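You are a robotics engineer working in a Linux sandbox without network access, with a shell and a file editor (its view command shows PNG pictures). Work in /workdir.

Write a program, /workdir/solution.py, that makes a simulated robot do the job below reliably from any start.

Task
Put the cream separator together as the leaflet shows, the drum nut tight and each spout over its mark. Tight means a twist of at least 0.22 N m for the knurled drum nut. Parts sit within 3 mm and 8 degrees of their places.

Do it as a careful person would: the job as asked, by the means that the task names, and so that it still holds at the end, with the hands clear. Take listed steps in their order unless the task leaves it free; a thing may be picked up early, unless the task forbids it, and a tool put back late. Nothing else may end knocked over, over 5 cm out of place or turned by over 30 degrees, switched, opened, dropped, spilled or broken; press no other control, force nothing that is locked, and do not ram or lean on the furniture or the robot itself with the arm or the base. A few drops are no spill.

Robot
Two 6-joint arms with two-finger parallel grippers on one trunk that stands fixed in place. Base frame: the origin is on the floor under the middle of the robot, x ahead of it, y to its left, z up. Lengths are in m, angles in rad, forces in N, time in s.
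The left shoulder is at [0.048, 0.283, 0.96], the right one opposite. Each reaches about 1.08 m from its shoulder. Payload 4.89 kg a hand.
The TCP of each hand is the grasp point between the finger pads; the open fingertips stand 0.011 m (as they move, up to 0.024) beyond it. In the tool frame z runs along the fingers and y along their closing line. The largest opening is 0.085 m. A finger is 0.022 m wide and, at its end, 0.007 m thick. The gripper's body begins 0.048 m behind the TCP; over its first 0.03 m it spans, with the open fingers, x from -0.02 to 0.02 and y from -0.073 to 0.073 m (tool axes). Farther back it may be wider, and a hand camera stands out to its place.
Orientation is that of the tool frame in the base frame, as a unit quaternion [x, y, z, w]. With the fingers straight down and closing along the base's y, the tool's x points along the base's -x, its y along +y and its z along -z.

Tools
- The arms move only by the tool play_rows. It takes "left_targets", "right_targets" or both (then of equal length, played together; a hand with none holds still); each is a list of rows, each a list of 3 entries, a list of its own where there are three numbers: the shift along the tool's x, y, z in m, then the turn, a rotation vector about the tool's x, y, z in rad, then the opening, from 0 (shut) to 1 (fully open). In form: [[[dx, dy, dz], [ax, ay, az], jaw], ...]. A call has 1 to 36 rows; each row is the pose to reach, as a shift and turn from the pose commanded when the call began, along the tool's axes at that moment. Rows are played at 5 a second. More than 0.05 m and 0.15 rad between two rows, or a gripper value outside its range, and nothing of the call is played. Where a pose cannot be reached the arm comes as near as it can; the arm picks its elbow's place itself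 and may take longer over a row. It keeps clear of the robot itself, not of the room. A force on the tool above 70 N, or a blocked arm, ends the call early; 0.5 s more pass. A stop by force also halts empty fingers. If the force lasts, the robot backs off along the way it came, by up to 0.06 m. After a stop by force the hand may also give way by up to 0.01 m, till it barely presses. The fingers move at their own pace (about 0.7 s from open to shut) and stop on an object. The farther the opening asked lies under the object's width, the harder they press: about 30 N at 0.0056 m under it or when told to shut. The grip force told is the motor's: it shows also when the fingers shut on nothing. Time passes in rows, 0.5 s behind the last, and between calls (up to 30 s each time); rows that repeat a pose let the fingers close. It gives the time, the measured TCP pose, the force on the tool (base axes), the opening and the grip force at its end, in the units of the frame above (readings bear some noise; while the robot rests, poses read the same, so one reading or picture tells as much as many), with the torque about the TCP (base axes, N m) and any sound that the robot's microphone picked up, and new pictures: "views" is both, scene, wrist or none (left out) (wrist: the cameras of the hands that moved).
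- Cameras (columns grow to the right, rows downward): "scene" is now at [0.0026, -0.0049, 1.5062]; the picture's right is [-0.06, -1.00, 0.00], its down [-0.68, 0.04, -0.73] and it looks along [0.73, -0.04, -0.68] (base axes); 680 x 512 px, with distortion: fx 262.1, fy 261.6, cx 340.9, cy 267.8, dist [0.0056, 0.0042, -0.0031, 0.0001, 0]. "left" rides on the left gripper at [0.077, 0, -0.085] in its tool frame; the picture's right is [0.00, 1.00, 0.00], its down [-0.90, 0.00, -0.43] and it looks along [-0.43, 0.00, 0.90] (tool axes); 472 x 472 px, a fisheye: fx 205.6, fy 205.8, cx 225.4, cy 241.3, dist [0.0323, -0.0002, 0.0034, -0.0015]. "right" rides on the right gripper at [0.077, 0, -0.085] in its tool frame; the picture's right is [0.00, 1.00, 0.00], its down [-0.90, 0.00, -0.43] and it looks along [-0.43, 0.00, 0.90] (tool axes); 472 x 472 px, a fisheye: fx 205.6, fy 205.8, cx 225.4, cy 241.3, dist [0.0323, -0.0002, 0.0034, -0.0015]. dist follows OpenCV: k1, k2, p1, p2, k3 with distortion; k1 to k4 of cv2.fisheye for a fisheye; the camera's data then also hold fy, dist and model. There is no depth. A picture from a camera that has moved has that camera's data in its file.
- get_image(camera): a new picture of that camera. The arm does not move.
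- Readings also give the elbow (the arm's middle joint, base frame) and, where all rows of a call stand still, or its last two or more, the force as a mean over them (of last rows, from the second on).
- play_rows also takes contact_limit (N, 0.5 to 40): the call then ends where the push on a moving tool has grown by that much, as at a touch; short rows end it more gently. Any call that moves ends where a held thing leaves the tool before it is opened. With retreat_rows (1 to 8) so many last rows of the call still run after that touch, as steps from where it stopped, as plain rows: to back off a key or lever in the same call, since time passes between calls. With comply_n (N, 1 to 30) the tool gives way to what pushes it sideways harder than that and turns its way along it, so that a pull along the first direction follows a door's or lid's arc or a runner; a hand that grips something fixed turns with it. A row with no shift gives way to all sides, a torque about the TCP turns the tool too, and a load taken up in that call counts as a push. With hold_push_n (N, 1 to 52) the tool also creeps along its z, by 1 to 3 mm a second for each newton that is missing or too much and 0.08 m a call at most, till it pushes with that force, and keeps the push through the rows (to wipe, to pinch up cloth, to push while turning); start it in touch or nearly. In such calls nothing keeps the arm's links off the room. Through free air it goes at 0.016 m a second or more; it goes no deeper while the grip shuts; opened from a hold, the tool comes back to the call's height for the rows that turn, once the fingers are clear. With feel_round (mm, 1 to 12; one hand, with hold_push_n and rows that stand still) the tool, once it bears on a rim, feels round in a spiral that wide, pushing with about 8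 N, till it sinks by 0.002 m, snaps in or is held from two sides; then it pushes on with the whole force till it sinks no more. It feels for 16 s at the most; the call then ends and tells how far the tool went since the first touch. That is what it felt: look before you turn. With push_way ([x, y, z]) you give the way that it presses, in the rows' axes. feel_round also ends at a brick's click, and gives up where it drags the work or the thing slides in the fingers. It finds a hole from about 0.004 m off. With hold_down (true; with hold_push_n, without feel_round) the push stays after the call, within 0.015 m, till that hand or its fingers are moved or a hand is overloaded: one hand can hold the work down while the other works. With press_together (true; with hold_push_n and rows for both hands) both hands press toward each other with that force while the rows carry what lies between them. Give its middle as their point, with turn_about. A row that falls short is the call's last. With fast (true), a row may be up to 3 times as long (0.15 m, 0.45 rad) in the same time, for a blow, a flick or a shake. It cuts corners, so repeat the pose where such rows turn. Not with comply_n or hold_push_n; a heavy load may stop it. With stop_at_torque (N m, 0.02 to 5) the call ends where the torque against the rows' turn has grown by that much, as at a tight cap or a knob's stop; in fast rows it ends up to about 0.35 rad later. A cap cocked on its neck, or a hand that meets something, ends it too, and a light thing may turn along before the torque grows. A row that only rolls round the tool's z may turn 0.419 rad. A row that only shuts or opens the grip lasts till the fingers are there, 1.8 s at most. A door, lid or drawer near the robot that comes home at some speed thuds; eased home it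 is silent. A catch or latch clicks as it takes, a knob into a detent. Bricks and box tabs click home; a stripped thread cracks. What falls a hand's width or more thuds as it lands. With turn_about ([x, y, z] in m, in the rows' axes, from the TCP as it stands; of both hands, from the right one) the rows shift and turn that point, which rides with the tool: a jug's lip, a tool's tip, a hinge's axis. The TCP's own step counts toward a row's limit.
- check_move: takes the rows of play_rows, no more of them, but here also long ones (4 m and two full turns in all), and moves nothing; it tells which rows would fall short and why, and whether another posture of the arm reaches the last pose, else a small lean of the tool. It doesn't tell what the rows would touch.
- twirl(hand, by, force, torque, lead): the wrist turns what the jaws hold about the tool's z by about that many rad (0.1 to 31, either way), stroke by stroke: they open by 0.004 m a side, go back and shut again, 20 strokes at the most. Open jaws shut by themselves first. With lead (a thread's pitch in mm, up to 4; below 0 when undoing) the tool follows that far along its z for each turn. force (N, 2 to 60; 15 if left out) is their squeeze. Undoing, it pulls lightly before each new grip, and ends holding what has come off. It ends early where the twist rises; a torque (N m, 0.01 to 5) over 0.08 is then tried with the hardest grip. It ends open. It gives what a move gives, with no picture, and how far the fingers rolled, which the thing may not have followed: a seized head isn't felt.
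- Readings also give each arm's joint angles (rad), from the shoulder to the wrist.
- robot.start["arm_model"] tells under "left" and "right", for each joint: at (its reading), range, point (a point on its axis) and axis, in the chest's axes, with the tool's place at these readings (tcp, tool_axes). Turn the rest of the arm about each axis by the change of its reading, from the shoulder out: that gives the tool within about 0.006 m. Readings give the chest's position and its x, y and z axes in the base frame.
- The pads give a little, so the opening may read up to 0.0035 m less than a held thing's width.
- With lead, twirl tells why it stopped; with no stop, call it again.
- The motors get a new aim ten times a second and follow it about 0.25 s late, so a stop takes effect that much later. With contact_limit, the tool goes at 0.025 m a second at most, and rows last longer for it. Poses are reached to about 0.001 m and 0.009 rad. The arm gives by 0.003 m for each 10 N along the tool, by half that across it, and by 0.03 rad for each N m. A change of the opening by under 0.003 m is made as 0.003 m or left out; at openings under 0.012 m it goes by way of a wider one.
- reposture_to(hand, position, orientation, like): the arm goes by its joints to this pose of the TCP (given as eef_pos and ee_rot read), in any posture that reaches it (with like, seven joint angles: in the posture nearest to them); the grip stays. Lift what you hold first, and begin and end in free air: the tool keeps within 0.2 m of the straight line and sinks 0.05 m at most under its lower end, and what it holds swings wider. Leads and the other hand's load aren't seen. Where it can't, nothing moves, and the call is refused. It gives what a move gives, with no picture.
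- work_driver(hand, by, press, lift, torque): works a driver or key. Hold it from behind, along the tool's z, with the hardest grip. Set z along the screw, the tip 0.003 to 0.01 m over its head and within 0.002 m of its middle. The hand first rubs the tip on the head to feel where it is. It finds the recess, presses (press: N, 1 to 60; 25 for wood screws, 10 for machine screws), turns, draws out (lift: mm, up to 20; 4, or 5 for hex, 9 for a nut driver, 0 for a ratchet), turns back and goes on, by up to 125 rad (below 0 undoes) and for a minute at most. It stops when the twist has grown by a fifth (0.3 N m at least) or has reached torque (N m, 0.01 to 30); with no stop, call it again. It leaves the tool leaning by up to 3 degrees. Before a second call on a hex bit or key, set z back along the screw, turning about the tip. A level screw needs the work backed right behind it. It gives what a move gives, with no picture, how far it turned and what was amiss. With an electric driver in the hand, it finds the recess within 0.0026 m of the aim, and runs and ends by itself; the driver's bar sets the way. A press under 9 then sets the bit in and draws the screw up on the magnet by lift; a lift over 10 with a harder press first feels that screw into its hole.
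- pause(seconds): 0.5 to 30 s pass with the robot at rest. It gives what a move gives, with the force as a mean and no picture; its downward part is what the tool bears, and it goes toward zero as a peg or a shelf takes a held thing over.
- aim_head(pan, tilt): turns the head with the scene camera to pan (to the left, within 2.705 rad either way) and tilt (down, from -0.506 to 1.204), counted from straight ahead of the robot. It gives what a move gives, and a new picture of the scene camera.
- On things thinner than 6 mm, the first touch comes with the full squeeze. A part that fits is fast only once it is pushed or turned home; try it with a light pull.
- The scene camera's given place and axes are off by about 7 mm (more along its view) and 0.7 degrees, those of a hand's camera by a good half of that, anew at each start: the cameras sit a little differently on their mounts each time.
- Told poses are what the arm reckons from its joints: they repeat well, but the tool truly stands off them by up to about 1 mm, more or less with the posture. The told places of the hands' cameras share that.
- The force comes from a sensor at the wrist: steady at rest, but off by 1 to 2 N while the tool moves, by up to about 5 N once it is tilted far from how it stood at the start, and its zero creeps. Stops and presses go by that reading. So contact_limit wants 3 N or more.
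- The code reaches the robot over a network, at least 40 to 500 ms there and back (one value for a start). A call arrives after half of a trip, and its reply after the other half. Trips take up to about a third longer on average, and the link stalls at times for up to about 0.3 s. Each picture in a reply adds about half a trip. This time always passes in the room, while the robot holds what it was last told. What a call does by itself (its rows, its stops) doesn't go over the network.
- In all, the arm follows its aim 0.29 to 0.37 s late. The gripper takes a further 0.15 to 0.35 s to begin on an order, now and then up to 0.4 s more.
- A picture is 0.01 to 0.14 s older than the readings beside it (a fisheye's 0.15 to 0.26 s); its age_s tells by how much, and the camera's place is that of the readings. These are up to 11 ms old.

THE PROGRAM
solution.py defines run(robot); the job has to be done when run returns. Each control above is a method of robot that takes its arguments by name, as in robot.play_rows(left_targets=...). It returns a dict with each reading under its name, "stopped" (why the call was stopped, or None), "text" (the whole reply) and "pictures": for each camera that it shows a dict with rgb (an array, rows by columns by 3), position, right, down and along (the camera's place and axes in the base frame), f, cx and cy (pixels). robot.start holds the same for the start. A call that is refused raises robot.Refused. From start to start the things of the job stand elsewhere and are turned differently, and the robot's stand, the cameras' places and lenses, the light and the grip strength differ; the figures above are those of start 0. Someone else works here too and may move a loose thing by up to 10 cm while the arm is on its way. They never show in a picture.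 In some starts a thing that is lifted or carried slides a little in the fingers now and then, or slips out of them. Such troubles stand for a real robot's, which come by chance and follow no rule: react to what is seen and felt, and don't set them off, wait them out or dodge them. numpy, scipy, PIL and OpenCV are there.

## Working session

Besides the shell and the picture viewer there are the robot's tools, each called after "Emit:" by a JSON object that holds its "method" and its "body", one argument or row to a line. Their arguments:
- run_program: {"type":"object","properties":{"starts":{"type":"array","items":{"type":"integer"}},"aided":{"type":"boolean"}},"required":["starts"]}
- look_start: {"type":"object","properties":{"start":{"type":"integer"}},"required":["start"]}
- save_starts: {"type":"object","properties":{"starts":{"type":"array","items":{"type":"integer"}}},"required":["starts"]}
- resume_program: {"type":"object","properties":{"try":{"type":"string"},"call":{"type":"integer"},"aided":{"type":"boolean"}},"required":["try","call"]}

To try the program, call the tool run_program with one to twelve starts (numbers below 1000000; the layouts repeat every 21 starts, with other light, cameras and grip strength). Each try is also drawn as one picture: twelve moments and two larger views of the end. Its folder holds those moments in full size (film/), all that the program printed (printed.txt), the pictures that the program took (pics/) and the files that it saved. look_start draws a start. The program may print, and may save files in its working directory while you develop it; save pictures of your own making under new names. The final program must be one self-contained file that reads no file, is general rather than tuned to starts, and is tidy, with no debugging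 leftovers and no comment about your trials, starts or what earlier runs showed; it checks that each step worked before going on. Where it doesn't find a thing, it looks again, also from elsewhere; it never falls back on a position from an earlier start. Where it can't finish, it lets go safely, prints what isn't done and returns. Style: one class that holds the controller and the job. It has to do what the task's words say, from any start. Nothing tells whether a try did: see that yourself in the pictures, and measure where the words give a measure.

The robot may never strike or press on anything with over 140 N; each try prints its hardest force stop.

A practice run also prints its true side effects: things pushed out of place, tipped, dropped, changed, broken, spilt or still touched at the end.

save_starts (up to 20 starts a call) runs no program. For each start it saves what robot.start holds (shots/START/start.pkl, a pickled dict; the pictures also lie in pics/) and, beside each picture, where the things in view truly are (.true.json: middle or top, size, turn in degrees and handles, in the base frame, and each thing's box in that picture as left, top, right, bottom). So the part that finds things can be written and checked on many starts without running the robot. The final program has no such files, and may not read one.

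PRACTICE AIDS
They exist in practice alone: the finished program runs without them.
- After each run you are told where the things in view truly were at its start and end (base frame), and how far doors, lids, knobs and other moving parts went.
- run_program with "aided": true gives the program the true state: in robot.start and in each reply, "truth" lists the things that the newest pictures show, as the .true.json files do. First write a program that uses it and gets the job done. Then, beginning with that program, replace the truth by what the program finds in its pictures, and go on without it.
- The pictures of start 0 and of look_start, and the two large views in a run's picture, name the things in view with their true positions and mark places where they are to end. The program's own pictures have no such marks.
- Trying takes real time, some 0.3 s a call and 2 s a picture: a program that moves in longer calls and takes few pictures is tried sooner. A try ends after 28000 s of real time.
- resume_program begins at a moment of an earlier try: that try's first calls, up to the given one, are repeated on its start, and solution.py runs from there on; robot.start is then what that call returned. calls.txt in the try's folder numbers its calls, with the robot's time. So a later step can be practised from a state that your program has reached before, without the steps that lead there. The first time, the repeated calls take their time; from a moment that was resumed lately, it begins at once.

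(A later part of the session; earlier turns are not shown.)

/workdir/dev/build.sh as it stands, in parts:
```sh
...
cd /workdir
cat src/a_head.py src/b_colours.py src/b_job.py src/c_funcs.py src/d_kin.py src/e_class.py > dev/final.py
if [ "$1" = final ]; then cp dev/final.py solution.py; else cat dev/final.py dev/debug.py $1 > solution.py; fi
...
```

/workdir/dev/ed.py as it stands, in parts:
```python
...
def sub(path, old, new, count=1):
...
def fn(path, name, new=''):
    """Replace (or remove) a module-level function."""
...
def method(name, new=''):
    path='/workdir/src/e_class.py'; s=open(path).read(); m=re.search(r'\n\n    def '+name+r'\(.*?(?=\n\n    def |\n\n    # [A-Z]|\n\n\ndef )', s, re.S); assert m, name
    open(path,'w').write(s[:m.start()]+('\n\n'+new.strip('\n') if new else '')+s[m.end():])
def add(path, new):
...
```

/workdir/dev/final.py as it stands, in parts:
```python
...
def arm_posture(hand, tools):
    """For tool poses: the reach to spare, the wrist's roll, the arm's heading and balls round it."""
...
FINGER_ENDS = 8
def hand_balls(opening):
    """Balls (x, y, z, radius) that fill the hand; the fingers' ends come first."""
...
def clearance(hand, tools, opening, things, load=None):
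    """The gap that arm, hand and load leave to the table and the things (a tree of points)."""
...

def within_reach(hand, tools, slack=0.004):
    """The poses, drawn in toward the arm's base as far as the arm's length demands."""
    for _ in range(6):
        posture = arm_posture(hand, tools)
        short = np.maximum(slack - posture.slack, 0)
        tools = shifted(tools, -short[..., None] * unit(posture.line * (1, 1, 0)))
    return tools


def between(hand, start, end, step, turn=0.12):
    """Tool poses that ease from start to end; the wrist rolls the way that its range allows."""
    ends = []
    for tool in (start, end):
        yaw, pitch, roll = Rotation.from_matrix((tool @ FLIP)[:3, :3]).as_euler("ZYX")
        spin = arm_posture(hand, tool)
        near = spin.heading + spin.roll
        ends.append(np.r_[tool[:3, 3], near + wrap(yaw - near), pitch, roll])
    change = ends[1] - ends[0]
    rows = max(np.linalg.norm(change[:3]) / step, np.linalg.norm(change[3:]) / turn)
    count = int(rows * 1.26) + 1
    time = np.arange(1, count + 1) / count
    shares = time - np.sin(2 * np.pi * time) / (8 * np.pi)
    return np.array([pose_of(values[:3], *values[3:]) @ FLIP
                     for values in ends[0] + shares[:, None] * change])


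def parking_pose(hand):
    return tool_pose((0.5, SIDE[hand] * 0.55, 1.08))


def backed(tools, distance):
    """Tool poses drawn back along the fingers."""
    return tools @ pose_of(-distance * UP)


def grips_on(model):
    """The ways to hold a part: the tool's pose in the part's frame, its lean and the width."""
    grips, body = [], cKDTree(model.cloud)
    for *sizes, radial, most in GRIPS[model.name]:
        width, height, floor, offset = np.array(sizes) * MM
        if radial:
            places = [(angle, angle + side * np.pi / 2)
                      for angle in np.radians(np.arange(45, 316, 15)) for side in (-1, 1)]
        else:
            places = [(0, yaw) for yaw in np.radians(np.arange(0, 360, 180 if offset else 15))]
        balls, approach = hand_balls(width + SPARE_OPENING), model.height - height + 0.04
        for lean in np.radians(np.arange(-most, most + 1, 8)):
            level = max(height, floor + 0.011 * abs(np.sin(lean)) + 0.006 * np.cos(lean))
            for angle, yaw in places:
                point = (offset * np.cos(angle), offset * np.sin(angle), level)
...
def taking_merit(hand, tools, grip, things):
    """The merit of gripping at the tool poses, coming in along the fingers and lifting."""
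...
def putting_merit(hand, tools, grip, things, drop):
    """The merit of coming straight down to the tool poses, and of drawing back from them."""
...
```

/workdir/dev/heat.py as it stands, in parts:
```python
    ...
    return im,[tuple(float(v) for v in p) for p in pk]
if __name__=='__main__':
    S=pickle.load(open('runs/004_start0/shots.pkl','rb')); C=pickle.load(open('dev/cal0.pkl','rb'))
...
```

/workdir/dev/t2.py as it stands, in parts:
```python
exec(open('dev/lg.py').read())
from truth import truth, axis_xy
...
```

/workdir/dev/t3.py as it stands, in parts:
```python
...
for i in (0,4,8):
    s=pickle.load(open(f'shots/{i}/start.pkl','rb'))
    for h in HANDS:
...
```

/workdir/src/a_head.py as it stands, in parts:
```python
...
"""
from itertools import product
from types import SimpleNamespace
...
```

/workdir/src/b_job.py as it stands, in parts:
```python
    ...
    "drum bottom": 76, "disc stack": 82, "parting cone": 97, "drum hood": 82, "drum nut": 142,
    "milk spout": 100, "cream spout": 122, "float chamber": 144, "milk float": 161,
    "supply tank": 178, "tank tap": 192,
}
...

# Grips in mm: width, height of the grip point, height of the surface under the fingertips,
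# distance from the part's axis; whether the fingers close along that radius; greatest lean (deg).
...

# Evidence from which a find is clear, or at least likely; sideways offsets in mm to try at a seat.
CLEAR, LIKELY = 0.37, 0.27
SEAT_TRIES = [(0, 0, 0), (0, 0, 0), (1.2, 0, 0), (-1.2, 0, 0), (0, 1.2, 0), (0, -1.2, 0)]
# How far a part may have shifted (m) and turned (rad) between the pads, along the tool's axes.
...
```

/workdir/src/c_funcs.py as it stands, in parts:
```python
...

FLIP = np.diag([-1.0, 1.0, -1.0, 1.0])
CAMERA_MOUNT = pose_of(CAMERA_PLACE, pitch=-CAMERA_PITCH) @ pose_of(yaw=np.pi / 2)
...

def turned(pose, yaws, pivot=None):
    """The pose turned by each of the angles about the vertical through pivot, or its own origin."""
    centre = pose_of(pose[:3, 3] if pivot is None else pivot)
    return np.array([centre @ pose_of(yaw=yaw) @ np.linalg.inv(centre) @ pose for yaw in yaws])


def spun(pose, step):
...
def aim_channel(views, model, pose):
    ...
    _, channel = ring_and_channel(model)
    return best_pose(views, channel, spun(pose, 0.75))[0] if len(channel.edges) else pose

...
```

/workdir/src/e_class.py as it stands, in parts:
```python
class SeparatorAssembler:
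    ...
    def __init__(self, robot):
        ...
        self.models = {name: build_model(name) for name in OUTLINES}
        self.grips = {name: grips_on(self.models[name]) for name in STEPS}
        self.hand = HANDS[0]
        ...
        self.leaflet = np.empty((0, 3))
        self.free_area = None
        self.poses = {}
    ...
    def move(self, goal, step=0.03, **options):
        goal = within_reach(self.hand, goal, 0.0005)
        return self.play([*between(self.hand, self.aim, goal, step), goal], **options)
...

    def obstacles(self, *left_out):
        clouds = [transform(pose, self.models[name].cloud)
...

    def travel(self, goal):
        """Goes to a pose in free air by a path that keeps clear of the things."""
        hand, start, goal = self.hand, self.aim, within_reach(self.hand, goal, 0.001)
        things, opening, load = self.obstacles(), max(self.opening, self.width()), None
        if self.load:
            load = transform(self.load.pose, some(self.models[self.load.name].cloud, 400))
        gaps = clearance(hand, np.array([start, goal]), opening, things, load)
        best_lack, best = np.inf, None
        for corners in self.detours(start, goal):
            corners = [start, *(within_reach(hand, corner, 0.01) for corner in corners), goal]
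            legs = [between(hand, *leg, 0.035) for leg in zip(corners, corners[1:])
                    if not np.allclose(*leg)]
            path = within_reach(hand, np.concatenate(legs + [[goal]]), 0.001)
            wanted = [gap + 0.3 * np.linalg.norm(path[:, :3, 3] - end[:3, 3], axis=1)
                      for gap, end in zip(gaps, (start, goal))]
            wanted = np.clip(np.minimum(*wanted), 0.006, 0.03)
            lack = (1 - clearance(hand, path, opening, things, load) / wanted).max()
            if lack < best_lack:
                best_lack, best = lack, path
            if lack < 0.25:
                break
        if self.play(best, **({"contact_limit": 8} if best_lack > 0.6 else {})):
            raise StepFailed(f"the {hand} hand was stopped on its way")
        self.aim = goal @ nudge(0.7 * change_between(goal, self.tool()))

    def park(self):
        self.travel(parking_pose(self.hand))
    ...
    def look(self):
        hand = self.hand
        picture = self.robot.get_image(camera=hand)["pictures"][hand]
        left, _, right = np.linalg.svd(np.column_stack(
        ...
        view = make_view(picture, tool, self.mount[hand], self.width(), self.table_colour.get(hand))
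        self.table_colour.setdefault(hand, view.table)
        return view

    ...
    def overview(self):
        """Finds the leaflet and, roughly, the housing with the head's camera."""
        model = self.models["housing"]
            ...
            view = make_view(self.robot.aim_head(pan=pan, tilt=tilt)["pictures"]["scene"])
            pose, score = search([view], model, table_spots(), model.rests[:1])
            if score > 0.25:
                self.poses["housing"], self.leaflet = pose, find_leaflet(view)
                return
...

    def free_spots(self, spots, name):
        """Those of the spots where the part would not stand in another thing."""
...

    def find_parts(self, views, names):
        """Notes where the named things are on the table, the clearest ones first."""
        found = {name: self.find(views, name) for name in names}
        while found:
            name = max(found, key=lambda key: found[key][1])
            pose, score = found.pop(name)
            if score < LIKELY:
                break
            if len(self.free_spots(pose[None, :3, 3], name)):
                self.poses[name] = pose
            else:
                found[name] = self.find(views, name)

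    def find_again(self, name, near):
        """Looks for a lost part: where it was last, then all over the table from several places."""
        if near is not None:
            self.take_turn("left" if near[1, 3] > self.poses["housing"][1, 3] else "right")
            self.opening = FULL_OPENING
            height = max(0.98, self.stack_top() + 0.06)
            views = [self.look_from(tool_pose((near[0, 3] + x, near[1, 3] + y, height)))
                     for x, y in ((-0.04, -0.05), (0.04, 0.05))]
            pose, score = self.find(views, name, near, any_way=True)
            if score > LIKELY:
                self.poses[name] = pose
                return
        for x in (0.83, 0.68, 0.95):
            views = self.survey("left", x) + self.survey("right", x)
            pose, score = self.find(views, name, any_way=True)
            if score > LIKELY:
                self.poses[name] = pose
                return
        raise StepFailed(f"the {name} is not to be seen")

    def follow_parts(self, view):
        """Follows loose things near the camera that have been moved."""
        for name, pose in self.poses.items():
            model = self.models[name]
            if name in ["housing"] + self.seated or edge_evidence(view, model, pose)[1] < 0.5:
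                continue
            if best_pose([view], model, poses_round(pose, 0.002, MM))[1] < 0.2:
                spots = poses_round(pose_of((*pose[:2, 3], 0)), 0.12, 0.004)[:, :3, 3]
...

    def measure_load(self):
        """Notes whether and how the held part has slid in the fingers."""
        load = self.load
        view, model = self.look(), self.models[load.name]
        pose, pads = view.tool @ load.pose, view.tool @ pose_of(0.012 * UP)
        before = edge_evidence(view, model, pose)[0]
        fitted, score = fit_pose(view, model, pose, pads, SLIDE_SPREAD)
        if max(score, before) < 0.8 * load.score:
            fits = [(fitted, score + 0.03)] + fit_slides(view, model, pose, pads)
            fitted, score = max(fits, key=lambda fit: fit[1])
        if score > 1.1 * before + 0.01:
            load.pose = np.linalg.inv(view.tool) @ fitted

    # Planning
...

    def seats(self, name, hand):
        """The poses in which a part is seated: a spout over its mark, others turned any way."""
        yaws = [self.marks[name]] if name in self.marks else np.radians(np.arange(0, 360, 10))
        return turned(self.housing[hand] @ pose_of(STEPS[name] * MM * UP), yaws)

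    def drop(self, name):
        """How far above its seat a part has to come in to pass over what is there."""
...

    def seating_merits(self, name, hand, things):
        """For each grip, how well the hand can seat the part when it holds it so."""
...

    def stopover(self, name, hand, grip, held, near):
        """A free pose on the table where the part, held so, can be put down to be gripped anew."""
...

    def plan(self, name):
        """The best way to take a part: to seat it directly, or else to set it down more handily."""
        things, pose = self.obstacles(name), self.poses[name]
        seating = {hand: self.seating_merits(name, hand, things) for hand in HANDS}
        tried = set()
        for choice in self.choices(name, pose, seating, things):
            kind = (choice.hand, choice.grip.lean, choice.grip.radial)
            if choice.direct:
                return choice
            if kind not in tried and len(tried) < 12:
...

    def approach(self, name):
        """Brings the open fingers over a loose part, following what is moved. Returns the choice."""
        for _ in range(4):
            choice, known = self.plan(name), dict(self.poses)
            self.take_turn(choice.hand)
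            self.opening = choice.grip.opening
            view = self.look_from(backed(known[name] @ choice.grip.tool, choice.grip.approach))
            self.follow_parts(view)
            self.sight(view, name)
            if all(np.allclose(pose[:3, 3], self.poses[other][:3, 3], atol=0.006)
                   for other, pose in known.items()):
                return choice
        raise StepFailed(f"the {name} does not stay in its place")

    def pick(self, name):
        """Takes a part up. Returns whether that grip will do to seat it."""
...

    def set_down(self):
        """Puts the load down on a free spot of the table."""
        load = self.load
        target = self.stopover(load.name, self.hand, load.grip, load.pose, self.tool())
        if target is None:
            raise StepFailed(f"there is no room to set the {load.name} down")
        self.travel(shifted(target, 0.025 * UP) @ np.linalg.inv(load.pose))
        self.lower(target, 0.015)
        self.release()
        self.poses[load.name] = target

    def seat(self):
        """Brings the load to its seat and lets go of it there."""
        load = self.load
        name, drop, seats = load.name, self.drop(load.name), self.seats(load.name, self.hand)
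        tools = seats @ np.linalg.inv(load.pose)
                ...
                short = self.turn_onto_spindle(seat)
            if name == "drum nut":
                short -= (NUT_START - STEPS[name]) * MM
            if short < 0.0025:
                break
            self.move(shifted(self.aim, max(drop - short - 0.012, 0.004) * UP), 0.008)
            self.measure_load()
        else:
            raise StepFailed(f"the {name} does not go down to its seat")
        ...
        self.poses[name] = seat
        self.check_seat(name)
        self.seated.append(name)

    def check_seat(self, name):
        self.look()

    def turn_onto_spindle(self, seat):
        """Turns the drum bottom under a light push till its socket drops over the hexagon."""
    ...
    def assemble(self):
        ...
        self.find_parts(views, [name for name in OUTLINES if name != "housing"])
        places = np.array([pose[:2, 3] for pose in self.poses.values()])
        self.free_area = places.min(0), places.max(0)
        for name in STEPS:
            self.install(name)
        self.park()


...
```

```bash
cd /workdir; python - <<'EOF'
exec(open('dev/ed.py').read())
s=open('src/b_job.py').read()
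a=s.index('# Grips in mm'); b=s.index('# Evidence from')
s=s[:a]+'''# A way to hold a part, in mm and degrees: the width, the height of the grip point, the least and the
# greatest lean against the part's axis, the greatest lean with which it can be seated, the height of
# the surface under the fingertips, the distance from the axis and whether it closes along that radius.
Hold = namedtuple("Hold", "width height leans seating floor offset radial",
                  defaults=(-1, -99, 0, False))
SPOUT_HOLDS = [Hold(22, 12, (0, 24), 24, 2, 79), Hold(40, 18, (0, 40), -1, 4, 42, True),
               Hold(22, 10, (32, 180), offset=105)]
HOLDS = {
    "drum bottom": [Hold(20, 46, (0, 128), 32)],
    "disc stack": [Hold(28, 42.5, (0, 104), 40, 32), Hold(66, 7, (48, 180))],
    "parting cone": [Hold(33, 31, (0, 104), 40, 21.5), Hold(74, 2, (48, 180))],
    "drum hood": [Hold(42, 50, (0, 112), 40, 40), Hold(3, 7, (128, 180), offset=40.4, radial=True)],
    "drum nut": [Hold(36, 9, (0, 48), 0, 1.5), Hold(36, 7, (56, 120))],
    "milk spout": SPOUT_HOLDS,
    "cream spout": SPOUT_HOLDS,
    "float chamber": [Hold(58, 25.5, (0, 48), 24, 18.5), Hold(4, 1, (128, 180), offset=60, radial=True)],
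    "milk float": [Hold(14, 18, (0, 104), 32, 11), Hold(49, 5, (40, 180))],
    "supply tank": [Hold(19.5, 26, (0, 24), 24, 16), Hold(4, 1, (128, 180), offset=60, radial=True)],
    "tank tap": [Hold(26, 80, (0, 120), 72), Hold(11.3, 55, (48, 120), 72)],
}

'''+s[b:]
open('src/b_job.py','w').write(s)
sub('a_head','from itertools','from collections import namedtuple\nfrom itertools')

fn('d_kin','between','''
def between(hand, start, end, step, turn=0.12):
    """Tool poses that ease from start to end; the wrist rolls the way that its range allows."""
    ends = np.array([start, end])
    angles = Rotation.from_matrix((ends @ FLIP)[:, :3, :3]).as_euler("ZYX")
    posture = arm_posture(hand, ends)
    near = posture.heading + posture.roll
    angles[:, 0] = near + wrap(angles[:, 0] - near)
    shift, swing = end[:3, 3] - start[:3, 3], angles[1] - angles[0]
    count = int(1.26 * max(np.linalg.norm(shift) / step, np.linalg.norm(swing) / turn)) + 1
    time = np.arange(1, count + 1)[:, None] / count
    shares = time - np.sin(2 * np.pi * time) / (8 * np.pi)
    path = shifted(np.eye(4), start[:3, 3] + shares * shift)
    path[:, :3, :3] = Rotation.from_euler("ZYX", angles[0] + shares * swing).as_matrix()
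    return path @ FLIP


def at_height(pose, height):
    return shifted(pose, (height - pose[2, 3]) * UP)


def detours(start, goal, random):
    """Corners for paths from start to goal: straight, over the top, low and then up, roundabout."""
    yield []
    top = max(start[2, 3], goal[2, 3])
    for height in top + np.arange(0, 0.2, 0.03):
        yield [at_height(start, height), at_height(goal, height)]
    back = unit((start - goal)[:3, 3] * (1, 1, 0))
    for height, short, aside in product(np.arange(start[2, 3], goal[2, 3] - 0.04, 0.02)[:4],
                                        (0.11, 0.14, 0.17, 0.21), (0, -0.07, 0.07, -0.14, 0.14)):
        first, last = at_height(start, height), shifted(goal, short * back)
        middle = shifted(first, (last - first)[:3, 3] * (0.5, 0.5, 0) + aside * np.cross(UP, back))
        yield [first, *[middle][:aside != 0], at_height(last, height), last]
    for _ in range(60):
        height = top + random.uniform(0, 0.15)
        first, last = (shifted(end, random.uniform((-0.1, -0.1, 0), (0.1, 0.1, 0.04))
                               * random.integers(2)) for end in (start, goal))
        yield [first, at_height(first, height), at_height(last, height), last]


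def path_through(hand, corners):
    """Rows of tool poses from the first corner through the others."""
    inner = [within_reach(hand, corner, 0.01) for corner in corners[1:-1]]
    legs = [between(hand, *leg, 0.035) for leg in zip(corners[:1] + inner, inner + corners[-1:])
            if not np.allclose(*leg)]
    return within_reach(hand, np.concatenate(legs + [corners[-1:]]), 0.001)


def exposure(path, load, relief):
    """How badly a load would fall, from high up or onto things, summed over the rows of a path."""
    points = transform(path, some(load, 60))
    height = points[..., 2] - TABLE
    return (height.min(1) + 0.15 * (height_over(relief, points) < height - MM).any(1)).sum()
''')
fn('d_kin','within_reach','''
def within_reach(hand, tools, slack=0.004):
    """The poses, drawn in toward the arm's base as far as the arm's length demands."""
    for _ in range(6):
        posture = arm_posture(hand, tools)
        short = np.maximum(slack - posture.slack, 0)
        if not short.any():
            break
        tools = shifted(tools, -short[..., None] * unit(posture.line * (1, 1, 0)))
    return tools
''')
fn('d_kin','grips_on','''
def tilted(model, yaw, tilts):
    """The part on the table at each of the tilts, tipped about the closing line of a grip at yaw."""
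    return laid_down(model, np.array([pose_of(pitch=tilt) for tilt in tilts]) @ pose_of(yaw=-yaw))


def landing(model, tool, yaw, opening):
    """The most upright rest that a grip can leave the part in, with the tilts to let go at.

    Returns the rest's rank and pairs of the tilt at letting go and the tilt of the rest.
    """
    balls = np.vstack([hand_balls(opening), (0, 0, -TOOL_LENGTH, 0.06)])
    for rank, (rest, limit) in enumerate(model.rests):
        if limit - rest < 0.25 and rest < np.pi:
            continue
        tilts = np.array([(sign * (rest + share * (limit - rest)), sign * rest)
                          for share in (0, 0.3, 0.5, 0.65, 0.8) for sign in (1, -1)])
        tools = tilted(model, yaw, tilts[:, 0]) @ tool
        gaps = transform(tools, balls[:, :3])[..., 2] - balls[:, 3] - TABLE
        usable = (gaps.min(1) > 0.0015) & (gaps[:, FINGER_ENDS:].min(1) > 0.006) & (tools[:, 2, 2] < -0.05)
        if usable.any():
            return rank, tilts[usable]
    return len(model.rests), []


def grips_on(model):
    """The ways to hold a part, each with the tool's pose in the part's frame.

    A grip may be turned about the part's axis by any of its spins.
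    """
    grips, body, spout = [], cKDTree(model.cloud), "spout" in model.name
    for hold, degrees in product(HOLDS[model.name], range(-176, 177, 8)):
        if not hold.leans[0] <= abs(degrees) <= hold.leans[1]:
            continue
        lean, width = np.radians(degrees), hold.width * MM
        opening, cosine = min(width + SPARE_OPENING, FULL_OPENING), np.cos(lean)
        level = max(hold.height, hold.floor + 11 * abs(np.sin(lean)) + max(6 * cosine, -20 * cosine))
        spins = (range(45, 316, 15) if hold.radial else [0]) if spout else range(0, 360, 15)
        balls = hand_balls(opening)
        for yaw in (np.pi / 2, -np.pi / 2) if hold.radial else (0, np.pi)[:1 + spout]:
            tool = tool_pose(np.array([hold.offset, 0, level]) * MM, yaw, lean)
            extent = -transform(np.linalg.inv(tool), model.cloud)[:, 2].min()
            tool = backed(tool, fingertip(width) - 0.006)
            way = pose_of(yaw=np.radians(np.median(spins))) @ backed(tool, np.array([0, 0.01, 0.025]))
            gaps = body.query(transform(way, balls[:, :3]))[0] - balls[:, 3]
            if gaps[:, FINGER_ENDS:].min() > 0.002 and gaps.min() > -0.001:
                rank, tilts = landing(model, tool, yaw, opening)
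                grips.append(SimpleNamespace(
                    tool=tool, yaw=yaw, spins=np.radians(spins), width=width, opening=opening,
                    approach=min(extent, 0.06) + 0.04, rank=rank, tilts=tilts, radial=hold.radial,
                    seats=abs(degrees) <= hold.seating and not (spout and yaw == 0)))
    return grips
''')
fn('d_kin','backed','''
def backed(tools, distance):
    """Tool poses drawn back along the fingers."""
    return shifted(tools, -np.asarray(distance)[..., None] * tools[..., :3, 2])
''')
fn('c_funcs','spun','''
def spun(pose, yaws):
    """The pose turned about the part's own axis by each of the angles."""
    return pose @ nudge(np.outer(yaws, (0, 0, 0, 0, 0, 1)))


def all_round(degrees):
    return np.radians(np.arange(0, 360, degrees))
''')
sub('c_funcs','spun(pose, 0.75)','spun(pose, all_round(0.75))')
fn('c_funcs','turned','''
def turned(pose, yaws, pivot=None):
    """The pose turned by each of the angles about the vertical through pivot, or its own origin."""
    centre = shifted(np.eye(4), pose[:3, 3] if pivot is None else pivot)
    return spun(centre, yaws) @ np.linalg.inv(centre) @ pose
''')
add('c_funcs','''
def levelled(model, pose):
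    """The same pose with the part's y level where its shape allows, and stood up if it nearly stands."""
    if model.name == "drum nut" and pose[2, 2] < 0:
        pose = pose @ pose_of(model.height * UP, pitch=np.pi)
    if tilt_of(pose) < 0.12 and abs(pose[2, 3] - TABLE) < 0.005:
        return pose_of((*pose[:2, 3], TABLE), yaw_of(pose))
    if "spout" in model.name:
        return pose
    return pose_of(pose[:3, 3], np.arctan2(pose[1, 2], pose[0, 2]), tilt_of(pose))
''')

sub('e_class','self.free_area = None','self.table = None')
method('obstacles','''
    def surfaces(self, names):
        clouds = [transform(self.poses[name], self.models[name].cloud) for name in names]
        return np.vstack(clouds + [self.leaflet])

    def obstacles(self, *left_out):
        return cKDTree(self.surfaces(name for name in self.poses if name not in left_out))
''')
method('detours')
method('travel','''
    def travel(self, goal):
        """Goes to a pose in free air by a path that keeps clear of the things and a load low."""
        hand, start, goal = self.hand, self.aim, within_reach(self.hand, goal, 0.001)
        things, opening, load = self.obstacles(), max(self.opening, self.width()), None
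        paths = (path_through(hand, [start, *corners, goal])
                 for corners in detours(start, goal, self.random))
        if self.load:
            load = transform(self.load.pose, some(self.models[self.load.name].cloud, 400))
            relief = relief_of(things.data)
            paths = sorted(paths, key=lambda path: exposure(path, load, relief))
        gaps = clearance(hand, np.array([start, goal]), opening, things, load)
        best_lack, best = np.inf, None
        for path in paths:
            wanted = [gap + 0.3 * np.linalg.norm(path[:, :3, 3] - end[:3, 3], axis=1)
                      for gap, end in zip(gaps, (start, goal))]
            wanted = np.clip(np.minimum(*wanted), 0.006, 0.03)
            lack = (1 - clearance(hand, path, opening, things, load) / wanted).max()
            if lack < best_lack:
                best_lack, best = lack, path
            if lack < 0.25:
                break
        if self.play(best, **({"contact_limit": 8} if best_lack > 0.6 else {})):
            raise StepFailed(f"the {hand} hand was stopped on its way")
        self.aim = goal @ nudge(0.7 * change_between(goal, self.tool()))
''')
sub('e_class','''        self.table_colour.setdefault(hand, view.table)
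        return view''','''        self.table_colour.setdefault(hand, view.table)
        return hidden_by(view, self.surfaces(["housing"] + self.seated)) if self.seated else view''')
sub('e_class','''            pose, score = search([view], model, table_spots(), model.rests[:1])
            if score > 0.25:
''','''            self.table = find_table(view)
            pose, score = search([view], model, self.free_spots("housing"))
            if score > 0.25:
''')
sub('e_class','"""Finds the leaflet and, roughly,','"""Finds the table, the leaflet and, roughly,')
method('free_spots','''
    def has_room(self, name, spots):
        """Whether the part could stand at each of the spots: on the table and not in another thing."""
        room = inset(self.table, spots) > 0
        for other, pose in self.poses.items():
            if other != name and {name, other} != {"tank tap", "tap holder"}:
                apart = 0.8 * (self.models[other].radius + self.models[name].radius)
                room &= np.linalg.norm((spots - pose[:3, 3])[..., :2], axis=-1) > apart
        return room

    def free_spots(self, name, near=None):
        spots = table_spots()
        spots = spots[self.has_room(name, spots)]
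        return spots if near is None else spots[np.hypot(*(spots - near)[:, :2].T) < 0.13]
''')
method('find')
method('find_parts','''
    def find_parts(self, views, names):
        """Notes where the named things stand on the table, the clearest ones first."""
        found = {name: search(views, self.models[name], self.free_spots(name)) for name in names}
        while found:
            name = max(found, key=lambda key: found[key][1])
            pose, score = found.pop(name)
            if score < LIKELY:
                break
            if self.has_room(name, pose[:3, 3]):
                self.poses[name] = pose
            else:
                found[name] = search(views, self.models[name], self.free_spots(name))

    def look_round(self, place):
        """Pictures of a place from four sides."""
        self.take_turn("left" if place[1] > self.poses["housing"][1, 3] else "right")
        self.opening, things, views = FULL_OPENING, self.obstacles(), []
        over = shifted(tool_pose((*place[:2], TABLE + 0.17)), np.arange(0, 0.3, 0.02)[:, None] * UP)
        for roll in (-2.3, -0.8, 0.8, 2.3):
            yaw = arm_posture(self.hand, over[0]).heading + roll
            tools = within_reach(self.hand, over @ pose_of(yaw=-yaw) @ pose_of((0.03, 0, 0)), 0.01)
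            gaps = clearance(self.hand, tools, FULL_OPENING, things)
            views.append(self.look_from(tools[gaps.clip(max=0.035).argmax()]))
        return views

    def hiding_places(self, name, near):
        """Places to look for a lost part: where it was last, then wherever its colour shows."""
        if near is not None:
            yield near
        spots = table_spots()
        for x in (0.83, 0.68, 0.95):
            views = self.survey("left", x) + self.survey("right", x)
            known = self.surfaces(other for other in self.poses if other != name)
            likely = likelihood_map([hidden_by(view, known) for view in views], self.models[name],
                                    spots, np.zeros(spots.shape[:2]))
            likely *= self.has_room(name, spots)
            for _ in range(2):
                place = spots.reshape(-1, 3)[likely.argmax()]
                likely *= np.linalg.norm(spots - place, axis=-1) > 0.12
                yield place
            yield self.poses["housing"][:3, 3]
''')
method('find_again','''
    def find_again(self, name, near=None):
        """Looks for a lost part, however it lies. Meanwhile room is left for it on top of the stack."""
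        model, housing, visited = self.models[name], self.poses["housing"], []
        self.poses[name] = at_height(housing, self.stack_top())
        guesses = shifted(housing, (STEPS[name] * MM + np.arange(0, self.drop(name), MM))[:, None] * UP)
        for place in self.hiding_places(name, near):
            if any(np.hypot(*(place - other)[:2]) < 0.04 for other in visited):
                continue
            visited.append(place)
            views = self.look_round(place)
            self.follow_parts(views, name)
            known = self.surfaces(other for other in self.poses if other != name)
            views = [hidden_by(view, known) for view in views]
            pose, score = locate(views, model, place, relief_of(known), guesses, self.random)
            if score > LIKELY:
                self.poses[name] = levelled(model, pose)
                return
        del self.poses[name]
        raise StepFailed(f"the {name} is not to be seen")
''')
method('follow_parts','''
    def follow_parts(self, views, *left_out):
        """Follows loose things near the camera that have been moved."""
        for name, pose in self.poses.items():
            model = self.models[name]
            if name in ("housing", *self.seated, *left_out) or tilt_of(pose) > 0.01:
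                continue
            in_view = [view for view in views if edge_evidence(view, model, pose)[1] > 0.5]
            if in_view and best_pose(in_view, model, poses_round(pose, 0.002, MM))[1] < 0.2:
                found, score = search(views, model, self.free_spots(name, pose[:3, 3]))
                if score > CLEAR:
                    self.poses[name] = found
''')
method('measure_load','''
    def measure_load(self):
        """Notes whether and how the held part has slid in the fingers."""
        load, view = self.load, self.look()
        pose, pads = view.tool @ load.pose, view.tool @ PADS
        before = edge_evidence(view, load.model, pose)[0]
        fitted, score = fit_pose(view, load.model, pose, pads, SLIDE_SPREAD)
        if max(score, before) < 0.75 * load.score:
            fits = [(fitted, score + 0.03)] + fit_slides(view, load.model, pose, pads)
            fitted, score = max(fits, key=lambda fit: fit[1])
        if score > 1.1 * before + 0.01:
            load.pose = np.linalg.inv(view.tool) @ fitted
''')
sub('c_funcs','FLIP = np.diag','PADS = pose_of(0.012 * UP)\nFLIP = np.diag')
method('seats','''
    def seats(self, name, hand):
        """The poses in which a part is seated: a spout over its mark, others turned any way."""
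        yaws = [self.marks[name]] if name in self.marks else all_round(10)
        return spun(self.housing[hand] @ pose_of(STEPS[name] * MM * UP), yaws)
''')
method('seating_merits','''
    def seating_merits(self, name, things):
        """For each hand and grip, how well the hand can seat the part when it holds it so."""
        return {hand: [putting_merit(hand, self.seats(name, hand) @ grip.tool, grip, things,
                                     self.drop(name)).max() if grip.seats else -1
                       for grip in self.grips[name]] for hand in HANDS}
''')
method('choices','''
    def choices(self, name, pose, seating, things, below=np.inf):
        """The grips with which a part can be taken at a pose, best first.

        A grip's detour is 0 if it seats the part, else 1 more than the rank of the rest it leads to.
        Only grips with a detour below the given one are considered.
        """
        choices = []
        for hand in HANDS:
            for grip, putting in zip(self.grips[name], seating[hand]):
                detour = 0 if putting > 0 else 1 + grip.rank
                tools = spun(pose, grip.spins) @ grip.tool
                usable = np.flatnonzero((np.abs(tools[:, 2, 1]) < 0.45) & (tools[:, 2, 2] < -0.25))
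                if detour >= below or not len(usable):
                    continue
                tools = tools[usable]
                taking = taking_merit(hand, tools, grip, things)
                values = np.minimum(taking, putting) + 0.3 * (taking + putting)
                if detour:
                    values = taking - 4 * detour - np.ptp(np.abs(grip.tilts[:1]), initial=0) * 0
                    values -= abs(np.subtract(*grip.tilts[0])) if len(grip.tilts) else 9
                values -= 0.8 * np.arccos(np.minimum(-tools[:, 2, 2], 1)) + 3 * np.abs(tools[:, 2, 1])
                values -= 0.5 * grip.radial + 2 * max(0, -SIDE[hand] * pose[1, 3])
                best = np.where(taking > 0, values, -np.inf).argmax()
                if taking[best] > 0:
                    choices.append(altered(
                        grip, hand=hand, detour=detour, value=values[best],
                        tool=np.linalg.inv(pose) @ tools[best], yaw=grip.yaw + grip.spins[usable[best]]))
        return sorted(choices, key=lambda choice: -choice.value)
''')
sub('e_class',' - np.ptp(np.abs(grip.tilts[:1]), initial=0) * 0','')
method('stopover','''
    def stopover(self, name, grip, held, near):
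        """Where to put down a part that is held so, that it can then be taken with a better grip.

        Returns the pose to let go of it in and the pose in which it comes to rest, or None.
        """
        model, things = self.models[name], self.obstacles(name)
        seating = self.seating_merits(name, things)
        spots = table_spots(0.03)
        spots = spots[inset(self.table, spots) > max(model.radius, model.height) + 0.02]
        room = things.query(spots + 0.01 * UP)[0] - max(model.radius, model.height / 2)
        slack = {hand: arm_posture(hand, shifted(tool_pose(0.06 * UP), spots)).slack for hand in HANDS}
        taking = np.max([np.minimum(slack[hand], 0.03 * max(seating[hand])) for hand in HANDS], 0)
        cost = np.hypot(*(spots - near)[:, :2].T) + 6 * np.maximum(0.06 - room, 0)
        cost += 20 * np.maximum(0.03 - np.minimum(slack[grip.hand], taking), 0)
        spots = spots[np.argsort(cost)[:240]] - TABLE * UP
        for group, tilts in product(np.split(spots, (20, 80)), grip.tilts[:3]):
            poses, rests = (shifted(turned(pose, all_round(15), (0, 0, 0)), group[:, None]).reshape(-1, 4, 4)
                            for pose in tilted(model, grip.yaw, tilts))
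            gaps = things.query(transform(rests, some(model.cloud, 100)), distance_upper_bound=0.04)[0]
            merits = putting_merit(grip.hand, poses @ np.linalg.inv(held), grip, things, 0.03)
            merits = np.minimum(merits, (gaps.min(1) - 0.015) / 0.02)
            usable = np.flatnonzero(merits > max(0.05, 0.6 * merits.max()))
            for index in some(usable, min(len(usable), 40)):
                choices = self.choices(name, rests[index], seating, things, grip.detour or 1)
                if choices and (choices[0].detour or choices[0].value > 0.3):
                    return poses[index], rests[index]
        return None
''')
method('plan','''
    def plan(self, name):
        """The best grip to take a part with: to seat it, or else to put it down more handily."""
        things, pose = self.obstacles(name), self.poses[name]
        for grip in self.choices(name, pose, self.seating_merits(name, things), things)[:12]:
            if not grip.detour or self.stopover(name, grip, np.linalg.inv(grip.tool), pose[:3, 3]):
                return grip
        raise StepFailed(f"there is no way to take hold of the {name}")
''')
method('approach','''
    def approach(self, name):
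        """Brings the open fingers over a loose part, following what is moved. Returns the grip."""
        for _ in range(4):
            grip, known = self.plan(name), dict(self.poses)
            self.take_turn(grip.hand)
            self.opening = grip.opening
            view = self.look_from(backed(known[name] @ grip.tool, grip.approach))
            self.follow_parts([view])
            self.sight(view, name)
            if all(np.allclose(pose[:3, 3], self.poses[other][:3, 3], atol=0.006)
                   for other, pose in known.items()):
                return grip
        raise StepFailed(f"the {name} does not stay in its place")
''')
method('pick','''
    def grasp(self, name):
        """Shuts the fingers on a loose part and measures how it sits between them."""
        grip, model = self.approach(name), self.models[name]
        self.settle(backed(self.poses[name] @ grip.tool, grip.approach - 0.015))
        if self.sight(self.look(), name) > 0.003:
            raise StepFailed(f"the {name} has moved")
        if self.move(self.poses[name] @ grip.tool, 0.005, contact_limit=6):
            raise StepFailed(f"the fingers met something on their way to the {name}")
        self.set_opening(0)
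        if not -0.004 < self.width() - grip.width < 0.004 or self.width() < 0.0005:
            raise StepFailed(f"the {name} is not between the fingers")
        view, pose = self.look(), self.poses.pop(name)
        if pose[2, 3] == TABLE and tilt_of(pose) == 0:
            pose = refine([view], model, pose)
        else:
            pose, _ = fit_pose(view, model, view.tool @ np.linalg.inv(grip.tool), view.tool @ PADS,
                               SLIDE_SPREAD)
        model = as_seen(view, model, pose)
        self.load = SimpleNamespace(name=name, grip=grip, pose=np.linalg.inv(view.tool) @ pose,
                                    model=model, score=edge_evidence(view, model, pose)[0])

    def lift(self):
        self.move(shifted(self.aim, 0.025 * UP), 0.01)
        self.measure_load()
''')
method('set_down','''
    def set_down(self):
        """Puts the load down on a free spot of the table, as nearly upright as its grip allows."""
        load = self.load
        poses = self.stopover(load.name, load.grip, load.pose, self.aim[:3, 3])
        if poses is None:
            raise StepFailed(f"there is no room to set the {load.name} down")
        target, rest = poses
        self.travel(shifted(target, 0.025 * UP) @ np.linalg.inv(load.pose))
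        self.lower(target, 0.015)
        self.release()
        self.poses[load.name] = levelled(self.models[load.name], rest)
        if tilt_of(target) > 0.01:
            self.find_again(load.name, rest[:3, 3])
''')
sub('e_class','''        if name == "drum nut":
            self.tighten()
        self.release()
        self.poses[name] = seat
        self.check_seat(name)
        self.seated.append(name)
''','''        self.finish_step(seat)

    def finish_step(self, seat):
        """Lets go of the load on its seat, the nut after tightening it, and sees that it sits there."""
        name = self.load.name
        if name == "drum nut":
            self.tighten(seat)
        self.release()
        self.poses[name] = seat
        self.check_seat(name)
        self.seated.append(name)
''')
method('check_seat','''
    def check_seat(self, name):
        self.look()
''')
method('tighten','''
    def twirl(self, **options):
        self.reading = self.robot.twirl(hand=self.hand, force=20, **options)
        self.aim, self.opening = self.tool(), min(self.width(), FULL_OPENING)
        return self.reading["stopped"]

    def tighten(self, seat):
        """Starts the nut on its thread and screws it down till the twist is reached."""
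        self.play([self.aim @ pose_of(yaw=0.1 * row) for row in range(1, 21)], hold_push_n=6,
                  stop_at_torque=0.15)
        load, self.load = self.load, None
        for _ in range(4):
            stopped = self.twirl(by=20, torque=NUT_TWIST, lead=NUT_PITCH)
            if stopped:
                break
        if "rose to the torque" not in (stopped or ""):
            raise StepFailed("the drum nut has not come tight")
        if (self.aim @ load.pose)[2, 3] - seat[2, 3] > 0.005:
            self.twirl(by=-15, lead=-NUT_PITCH)
            raise StepFailed("the drum nut sticks on its thread")
        self.load = load
''')
method('install','''
    def on_stud(self, name):
        """Whether this is the nut and it already sits on its thread."""
        offset = self.poses[name][:3, 3] - self.poses["housing"][:3, 3]
        return (name == "drum nut" and np.hypot(*offset[:2]) < 0.003 and tilt_of(self.poses[name]) < 0.15
                and offset[2] < (NUT_START + 2) * MM)

    def attempt(self, name):
        """Takes a part and seats it, or puts it down more handily."""
        if self.on_stud(name):
            seat = self.seats(name, self.hand)[0]
            self.poses[name] = at_height(seat, self.poses[name][2, 3])
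            self.grasp(name)
            return self.finish_step(seat)
        self.grasp(name)
        self.lift()
        return self.set_down() if self.load.grip.detour else self.seat()

    def install(self, name):
        """Does one step of the leaflet, beginning it anew whenever something goes wrong."""
        near, failed = None, False
        for _ in range(ATTEMPTS):
            try:
                if failed:
                    self.recover()
                failed = False
                if name not in self.poses:
                    self.find_again(name, near)
                self.attempt(name)
            except StepFailed as failure:
                print(f"Trying again: {failure}.")
                near, failed = self.poses.pop(name, self.tool())[:3, 3], True
            if name in self.seated:
                return
        raise StepFailed(f"the {name} could not be seated")
''')
sub('e_class','''        places = np.array([pose[:2, 3] for pose in self.poses.values()])
        self.free_area = places.min(0), places.max(0)
''','''        for name in STEPS:
            if name not in self.poses:
                self.find_again(name)
''')
sub('b_job','SEAT_TRIES =','ATTEMPTS = 12\nSEAT_TRIES =')
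EOF
cat > dev/plan_all.py <<'EOF'
exec(open('dev/lg.py').read()); exec(open('src/e_class.py').read())
from truth import truth, axis_xy
class Fake: pass
r=Fake(); r.start=pickle.load(open('shots/0/start.pkl','rb'))
t=time.time(); J=SeparatorAssembler(r); print('init',round(time.time()-t,1))
def lean(g): return np.degrees(np.arctan2(-(pose_of(yaw=-g.yaw)@g.tool)[0,2]*-1,-g.tool[2,2]))
def setup(i):
    st=pickle.load(open(f'shots/{i}/start.pkl','rb')); v=make_view(st['pictures']['scene'])
    D={n.replace('knurled ',''):t for n,t in truth(i).items()}
    J.table=find_table(v); J.poses={}
    h,_=search([v],M['housing'],J.free_spots('housing')); H=pose_of([*(np.round(h[:2,3]/0.05)*0.05),TABLE])
    sp=table_spots(); sp=sp[inset(J.table,sp)>0]; J.box=np.r_[sp.min(0)[:2],sp.max(0)[:2]]
    J.table=ConvexHull(np.array([(x,y) for x in (0.56,1.2) for y in (-0.72,0.72)])+[0,H[1,3]]).equations
    J.poses={'housing':H}; J.housing={'left':H,'right':H}; J.marks={'milk spout':np.radians(130),'cream spout':np.radians(230)}; J.seated=[]
    J.leaflet=np.mgrid[0:1,-0.33:0.17:0.01,0:0.31:0.01].reshape(3,-1).T+H[:3,3]+[0.25,0,0]
    for n,t in D.items():
        if t['tilt']==0: J.poses[n]=pose_of([*axis_xy(t),TABLE],np.radians(t['yaw']-90))
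        else: J.poses[n]=shifted(laid_down(M[n],pose_of(yaw=0.7,pitch=M[n].rests[1][0])),[*t['centre'][:2],0])
    return H
def chain(n):
    line=''
    for k in range(5):
        try: c=J.plan(n)
        except StepFailed as e: return line+' !!'
        w=(J.poses[n]@c.tool)
        line+=f" {c.hand[0]}{lean(c):.0f}w{c.width*1000:.0f}^{180-np.degrees(tilt_of(w)):.0f}/{c.value:.1f}"
        if not c.detour: return line
        a,b=J.stopover(n,c,np.linalg.inv(c.tool),J.poses[n][:3,3]); J.poses[n]=levelled(M[n],b); line+=f'>{np.degrees(tilt_of(a)):.0f},{np.degrees(tilt_of(b)):.0f}^{180-np.degrees(tilt_of(a@c.tool)):.0f}>'
    return line+' !!'
if __name__=='__main__':
  rng=np.random.default_rng(int(os.environ.get('SEED',0)))
  for i in map(int,sys.argv[1:]):
    H=setup(i); t=time.time(); line=f'{i} H{H[:2,3]} {J.box}'
    for n in STEPS:
        if os.environ.get('FALL'):
            home=J.poses[n]
            for tilt,lim in M[n].rests[1:]:
                if tilt<3.1 and lim-tilt<0.2: continue
                tree=J.obstacles(n)
                for _ in range(200):
                    a=rng.random(); p=shifted(laid_down(M[n],pose_of(yaw=rng.uniform(0,6.3),pitch=tilt)@pose_of(yaw=rng.uniform(0,6.3)*('spout' in n))),[*(a*home[:2,3]+(1-a)*H[:2,3]+rng.normal(size=2)*0.06),0])
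                    if tree.query(transform(p,M[n].cloud))[0].min()>0.004 and J.has_room(n,p[:3,3]): break
                J.poses[n]=levelled(M[n],p); t1=time.time(); print(i,n,round(np.degrees(tilt)),p[:2,3],chain(n),round(time.time()-t1),flush=True)
        elif n in J.poses: line+=f" {n.split()[0][:2]+n.split()[-1][:3]}:"+chain(n).strip()
        J.poses[n]=J.seats(n,'left')[0]; J.seated.append(n)
    print(line,round(time.time()-t),flush=True)
EOF
export OMP_NUM_THREADS=1; (FALL=1 timeout 500 python dev/plan_all.py 0 > /tmp/p1.txt 2>&1 &) ; timeout 500 python dev/plan_all.py 13 6 9 18; sleep 100; cat /tmp/p1.txt
```

```text
init 4.8
13 H[ 0.8 -0.1] [ 0.59 -0.71  1.24  0.54] drbot:r0w20^0/1.8 dista:l8w28^8/0.7 pacon:l8w33^8/0.9 drhoo:l8w42^8/1.0 drnut:l0w36^0/-2.9>0,0^0> r0w36^0/0.6 mispo:r0w22^0/1.4 crspo:l40w40^40/-4.1>0,0^40> r-8w22^8/1.0 flcha:r0w58^0/1.8 miflo:l8w14^8/0.5 sutan:r0w20^0/1.8 tatap:r0w26^0/1.7 9
6 H[ 0.8  -0.05] [ 0.59 -0.69  1.24  0.57] drbot:l0w20^0/1.7 dista:r0w28^0/0.8 pacon:l0w33^0/1.0 drhoo:l0w42^0/1.0 drnut:l-40w36^40/-3.8>0,0^40> l0w36^0/1.0 mispo:r0w22^0/1.4 crspo:l0w22^0/1.4 flcha:r0w58^0/1.8 miflo:l16w14^16/0.4 sutan:r0w20^0/1.8 tatap:r64w26^20/1.4 11
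9 H[ 0.85 -0.  ] [ 0.62 -0.63  1.24  0.63] drbot:l8w20^8/1.6 dista:l8w28^8/0.7 pacon:l8w33^8/0.9 drhoo:l8w42^8/1.0 drnut:l0w36^0/0.7 mispo:r0w22^0/1.3 crspo:l32w40^32/-3.8>0,0^32> l-8w22^8/0.7 flcha:r8w58^8/1.6 miflo:l8w14^8/0.5 sutan:r8w20^8/1.6 tatap:r24w26^24/1.4 9
18 H[ 0.85 -0.05] [ 0.6  -0.69  1.24  0.59] drbot:l8w20^8/1.6 dista:l8w28^8/0.7 pacon:l8w33^8/0.9 drhoo:l16w42^16/0.9 drnut:r0w36^0/1.0 mispo:r0w22^0/1.4 crspo:l16w22^16/-3.1>0,0^16> r0w22^0/1.1 flcha:r0w58^0/1.7 miflo:l8w14^8/0.5 sutan:r8w20^8/1.6 tatap:r16w26^16/1.5 8
init 4.8
0 drum bottom 122 [0.95 0.08]  l-104w20^18/-3.5>22,0^82> l0w20^0/1.8 3
0 drum bottom 180 [0.89 0.13]  !! 0
0 disc stack 120 [0.83 0.17]  l-96w28^24/-3.7>20,0^76> l0w28^0/0.8 3
0 disc stack 180 [0.87 0.36]  l176w66^4/-7.0>120,120^64> l-104w28^16/-3.7>33,0^71> l0w28^0/0.8 6
0 parting cone 121 [0.66 0.35]  l104w33^16/-3.9>44,0^60> l0w33^0/1.0 2
0 parting cone 180 [0.66 0.5 ]  l176w74^4/-7.0>121,121^64> l-96w33^24/-3.6>20,0^76> l0w33^0/1.0 4
0 drum hood 117 [0.67 0.24]  l-112w42^5/-3.5>27,0^85> l0w42^0/1.1 3
0 drum hood 180 [0.65 0.08]  l176w3^4/-7.5>117,117^59> l104w42^13/-3.7>35,0^69> l0w42^0/1.1 6
0 drum nut 89 [0.73 0.48]  l-80w36^9/-3.5>21,0^59> l0w36^0/1.1 1
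0 drum nut 180 [0.67 0.51]  l0w36^0/1.1 0
0 milk spout 180 [ 0.59 -0.2 ]  r136w22^44/-4.4>50,0^86> r0w22^0/1.4 1
0 cream spout 180 [0.99 0.37]  l136w22^44/-12.0>180,180^44> l144w22^36/-4.5>61,0^83> l0w22^0/1.4 1
0 float chamber 90 [ 0.88 -0.26]  r-128w4^38/-5.6>58,0^70> r0w58^0/1.8 3
0 float chamber 180 [ 0.87 -0.14]  r-136w4^44/-5.0>58,0^78> r0w58^0/1.8 3
0 milk float 142 [0.81 0.29]  l-104w49^38/-4.1>40,0^64> l0w14^0/0.6 3
0 milk float 178 [0.77 0.19]  l176w49^3/-10.9>142,142^34> l112w49^30/-4.5>64,0^48> l0w14^0/0.6 7
0 supply tank 65 [ 0.82 -0.28]  r24w20^42/-0.0 0
0 supply tank 180 [ 1.02 -0.56]  r-144w4^36/-7.9>65,65^79> r24w20^42/0.4 2
0 tank tap 84 [ 0.86 -0.42]  r-64w26^20/1.4 1
0 tank tap 180 [ 0.83 -0.27]  r112w11^68/-7.9>84,84^28> r72w26^12/1.1 4
0 H[0.8 0. ] [ 0.59 -0.61  1.24  0.64] 57
```

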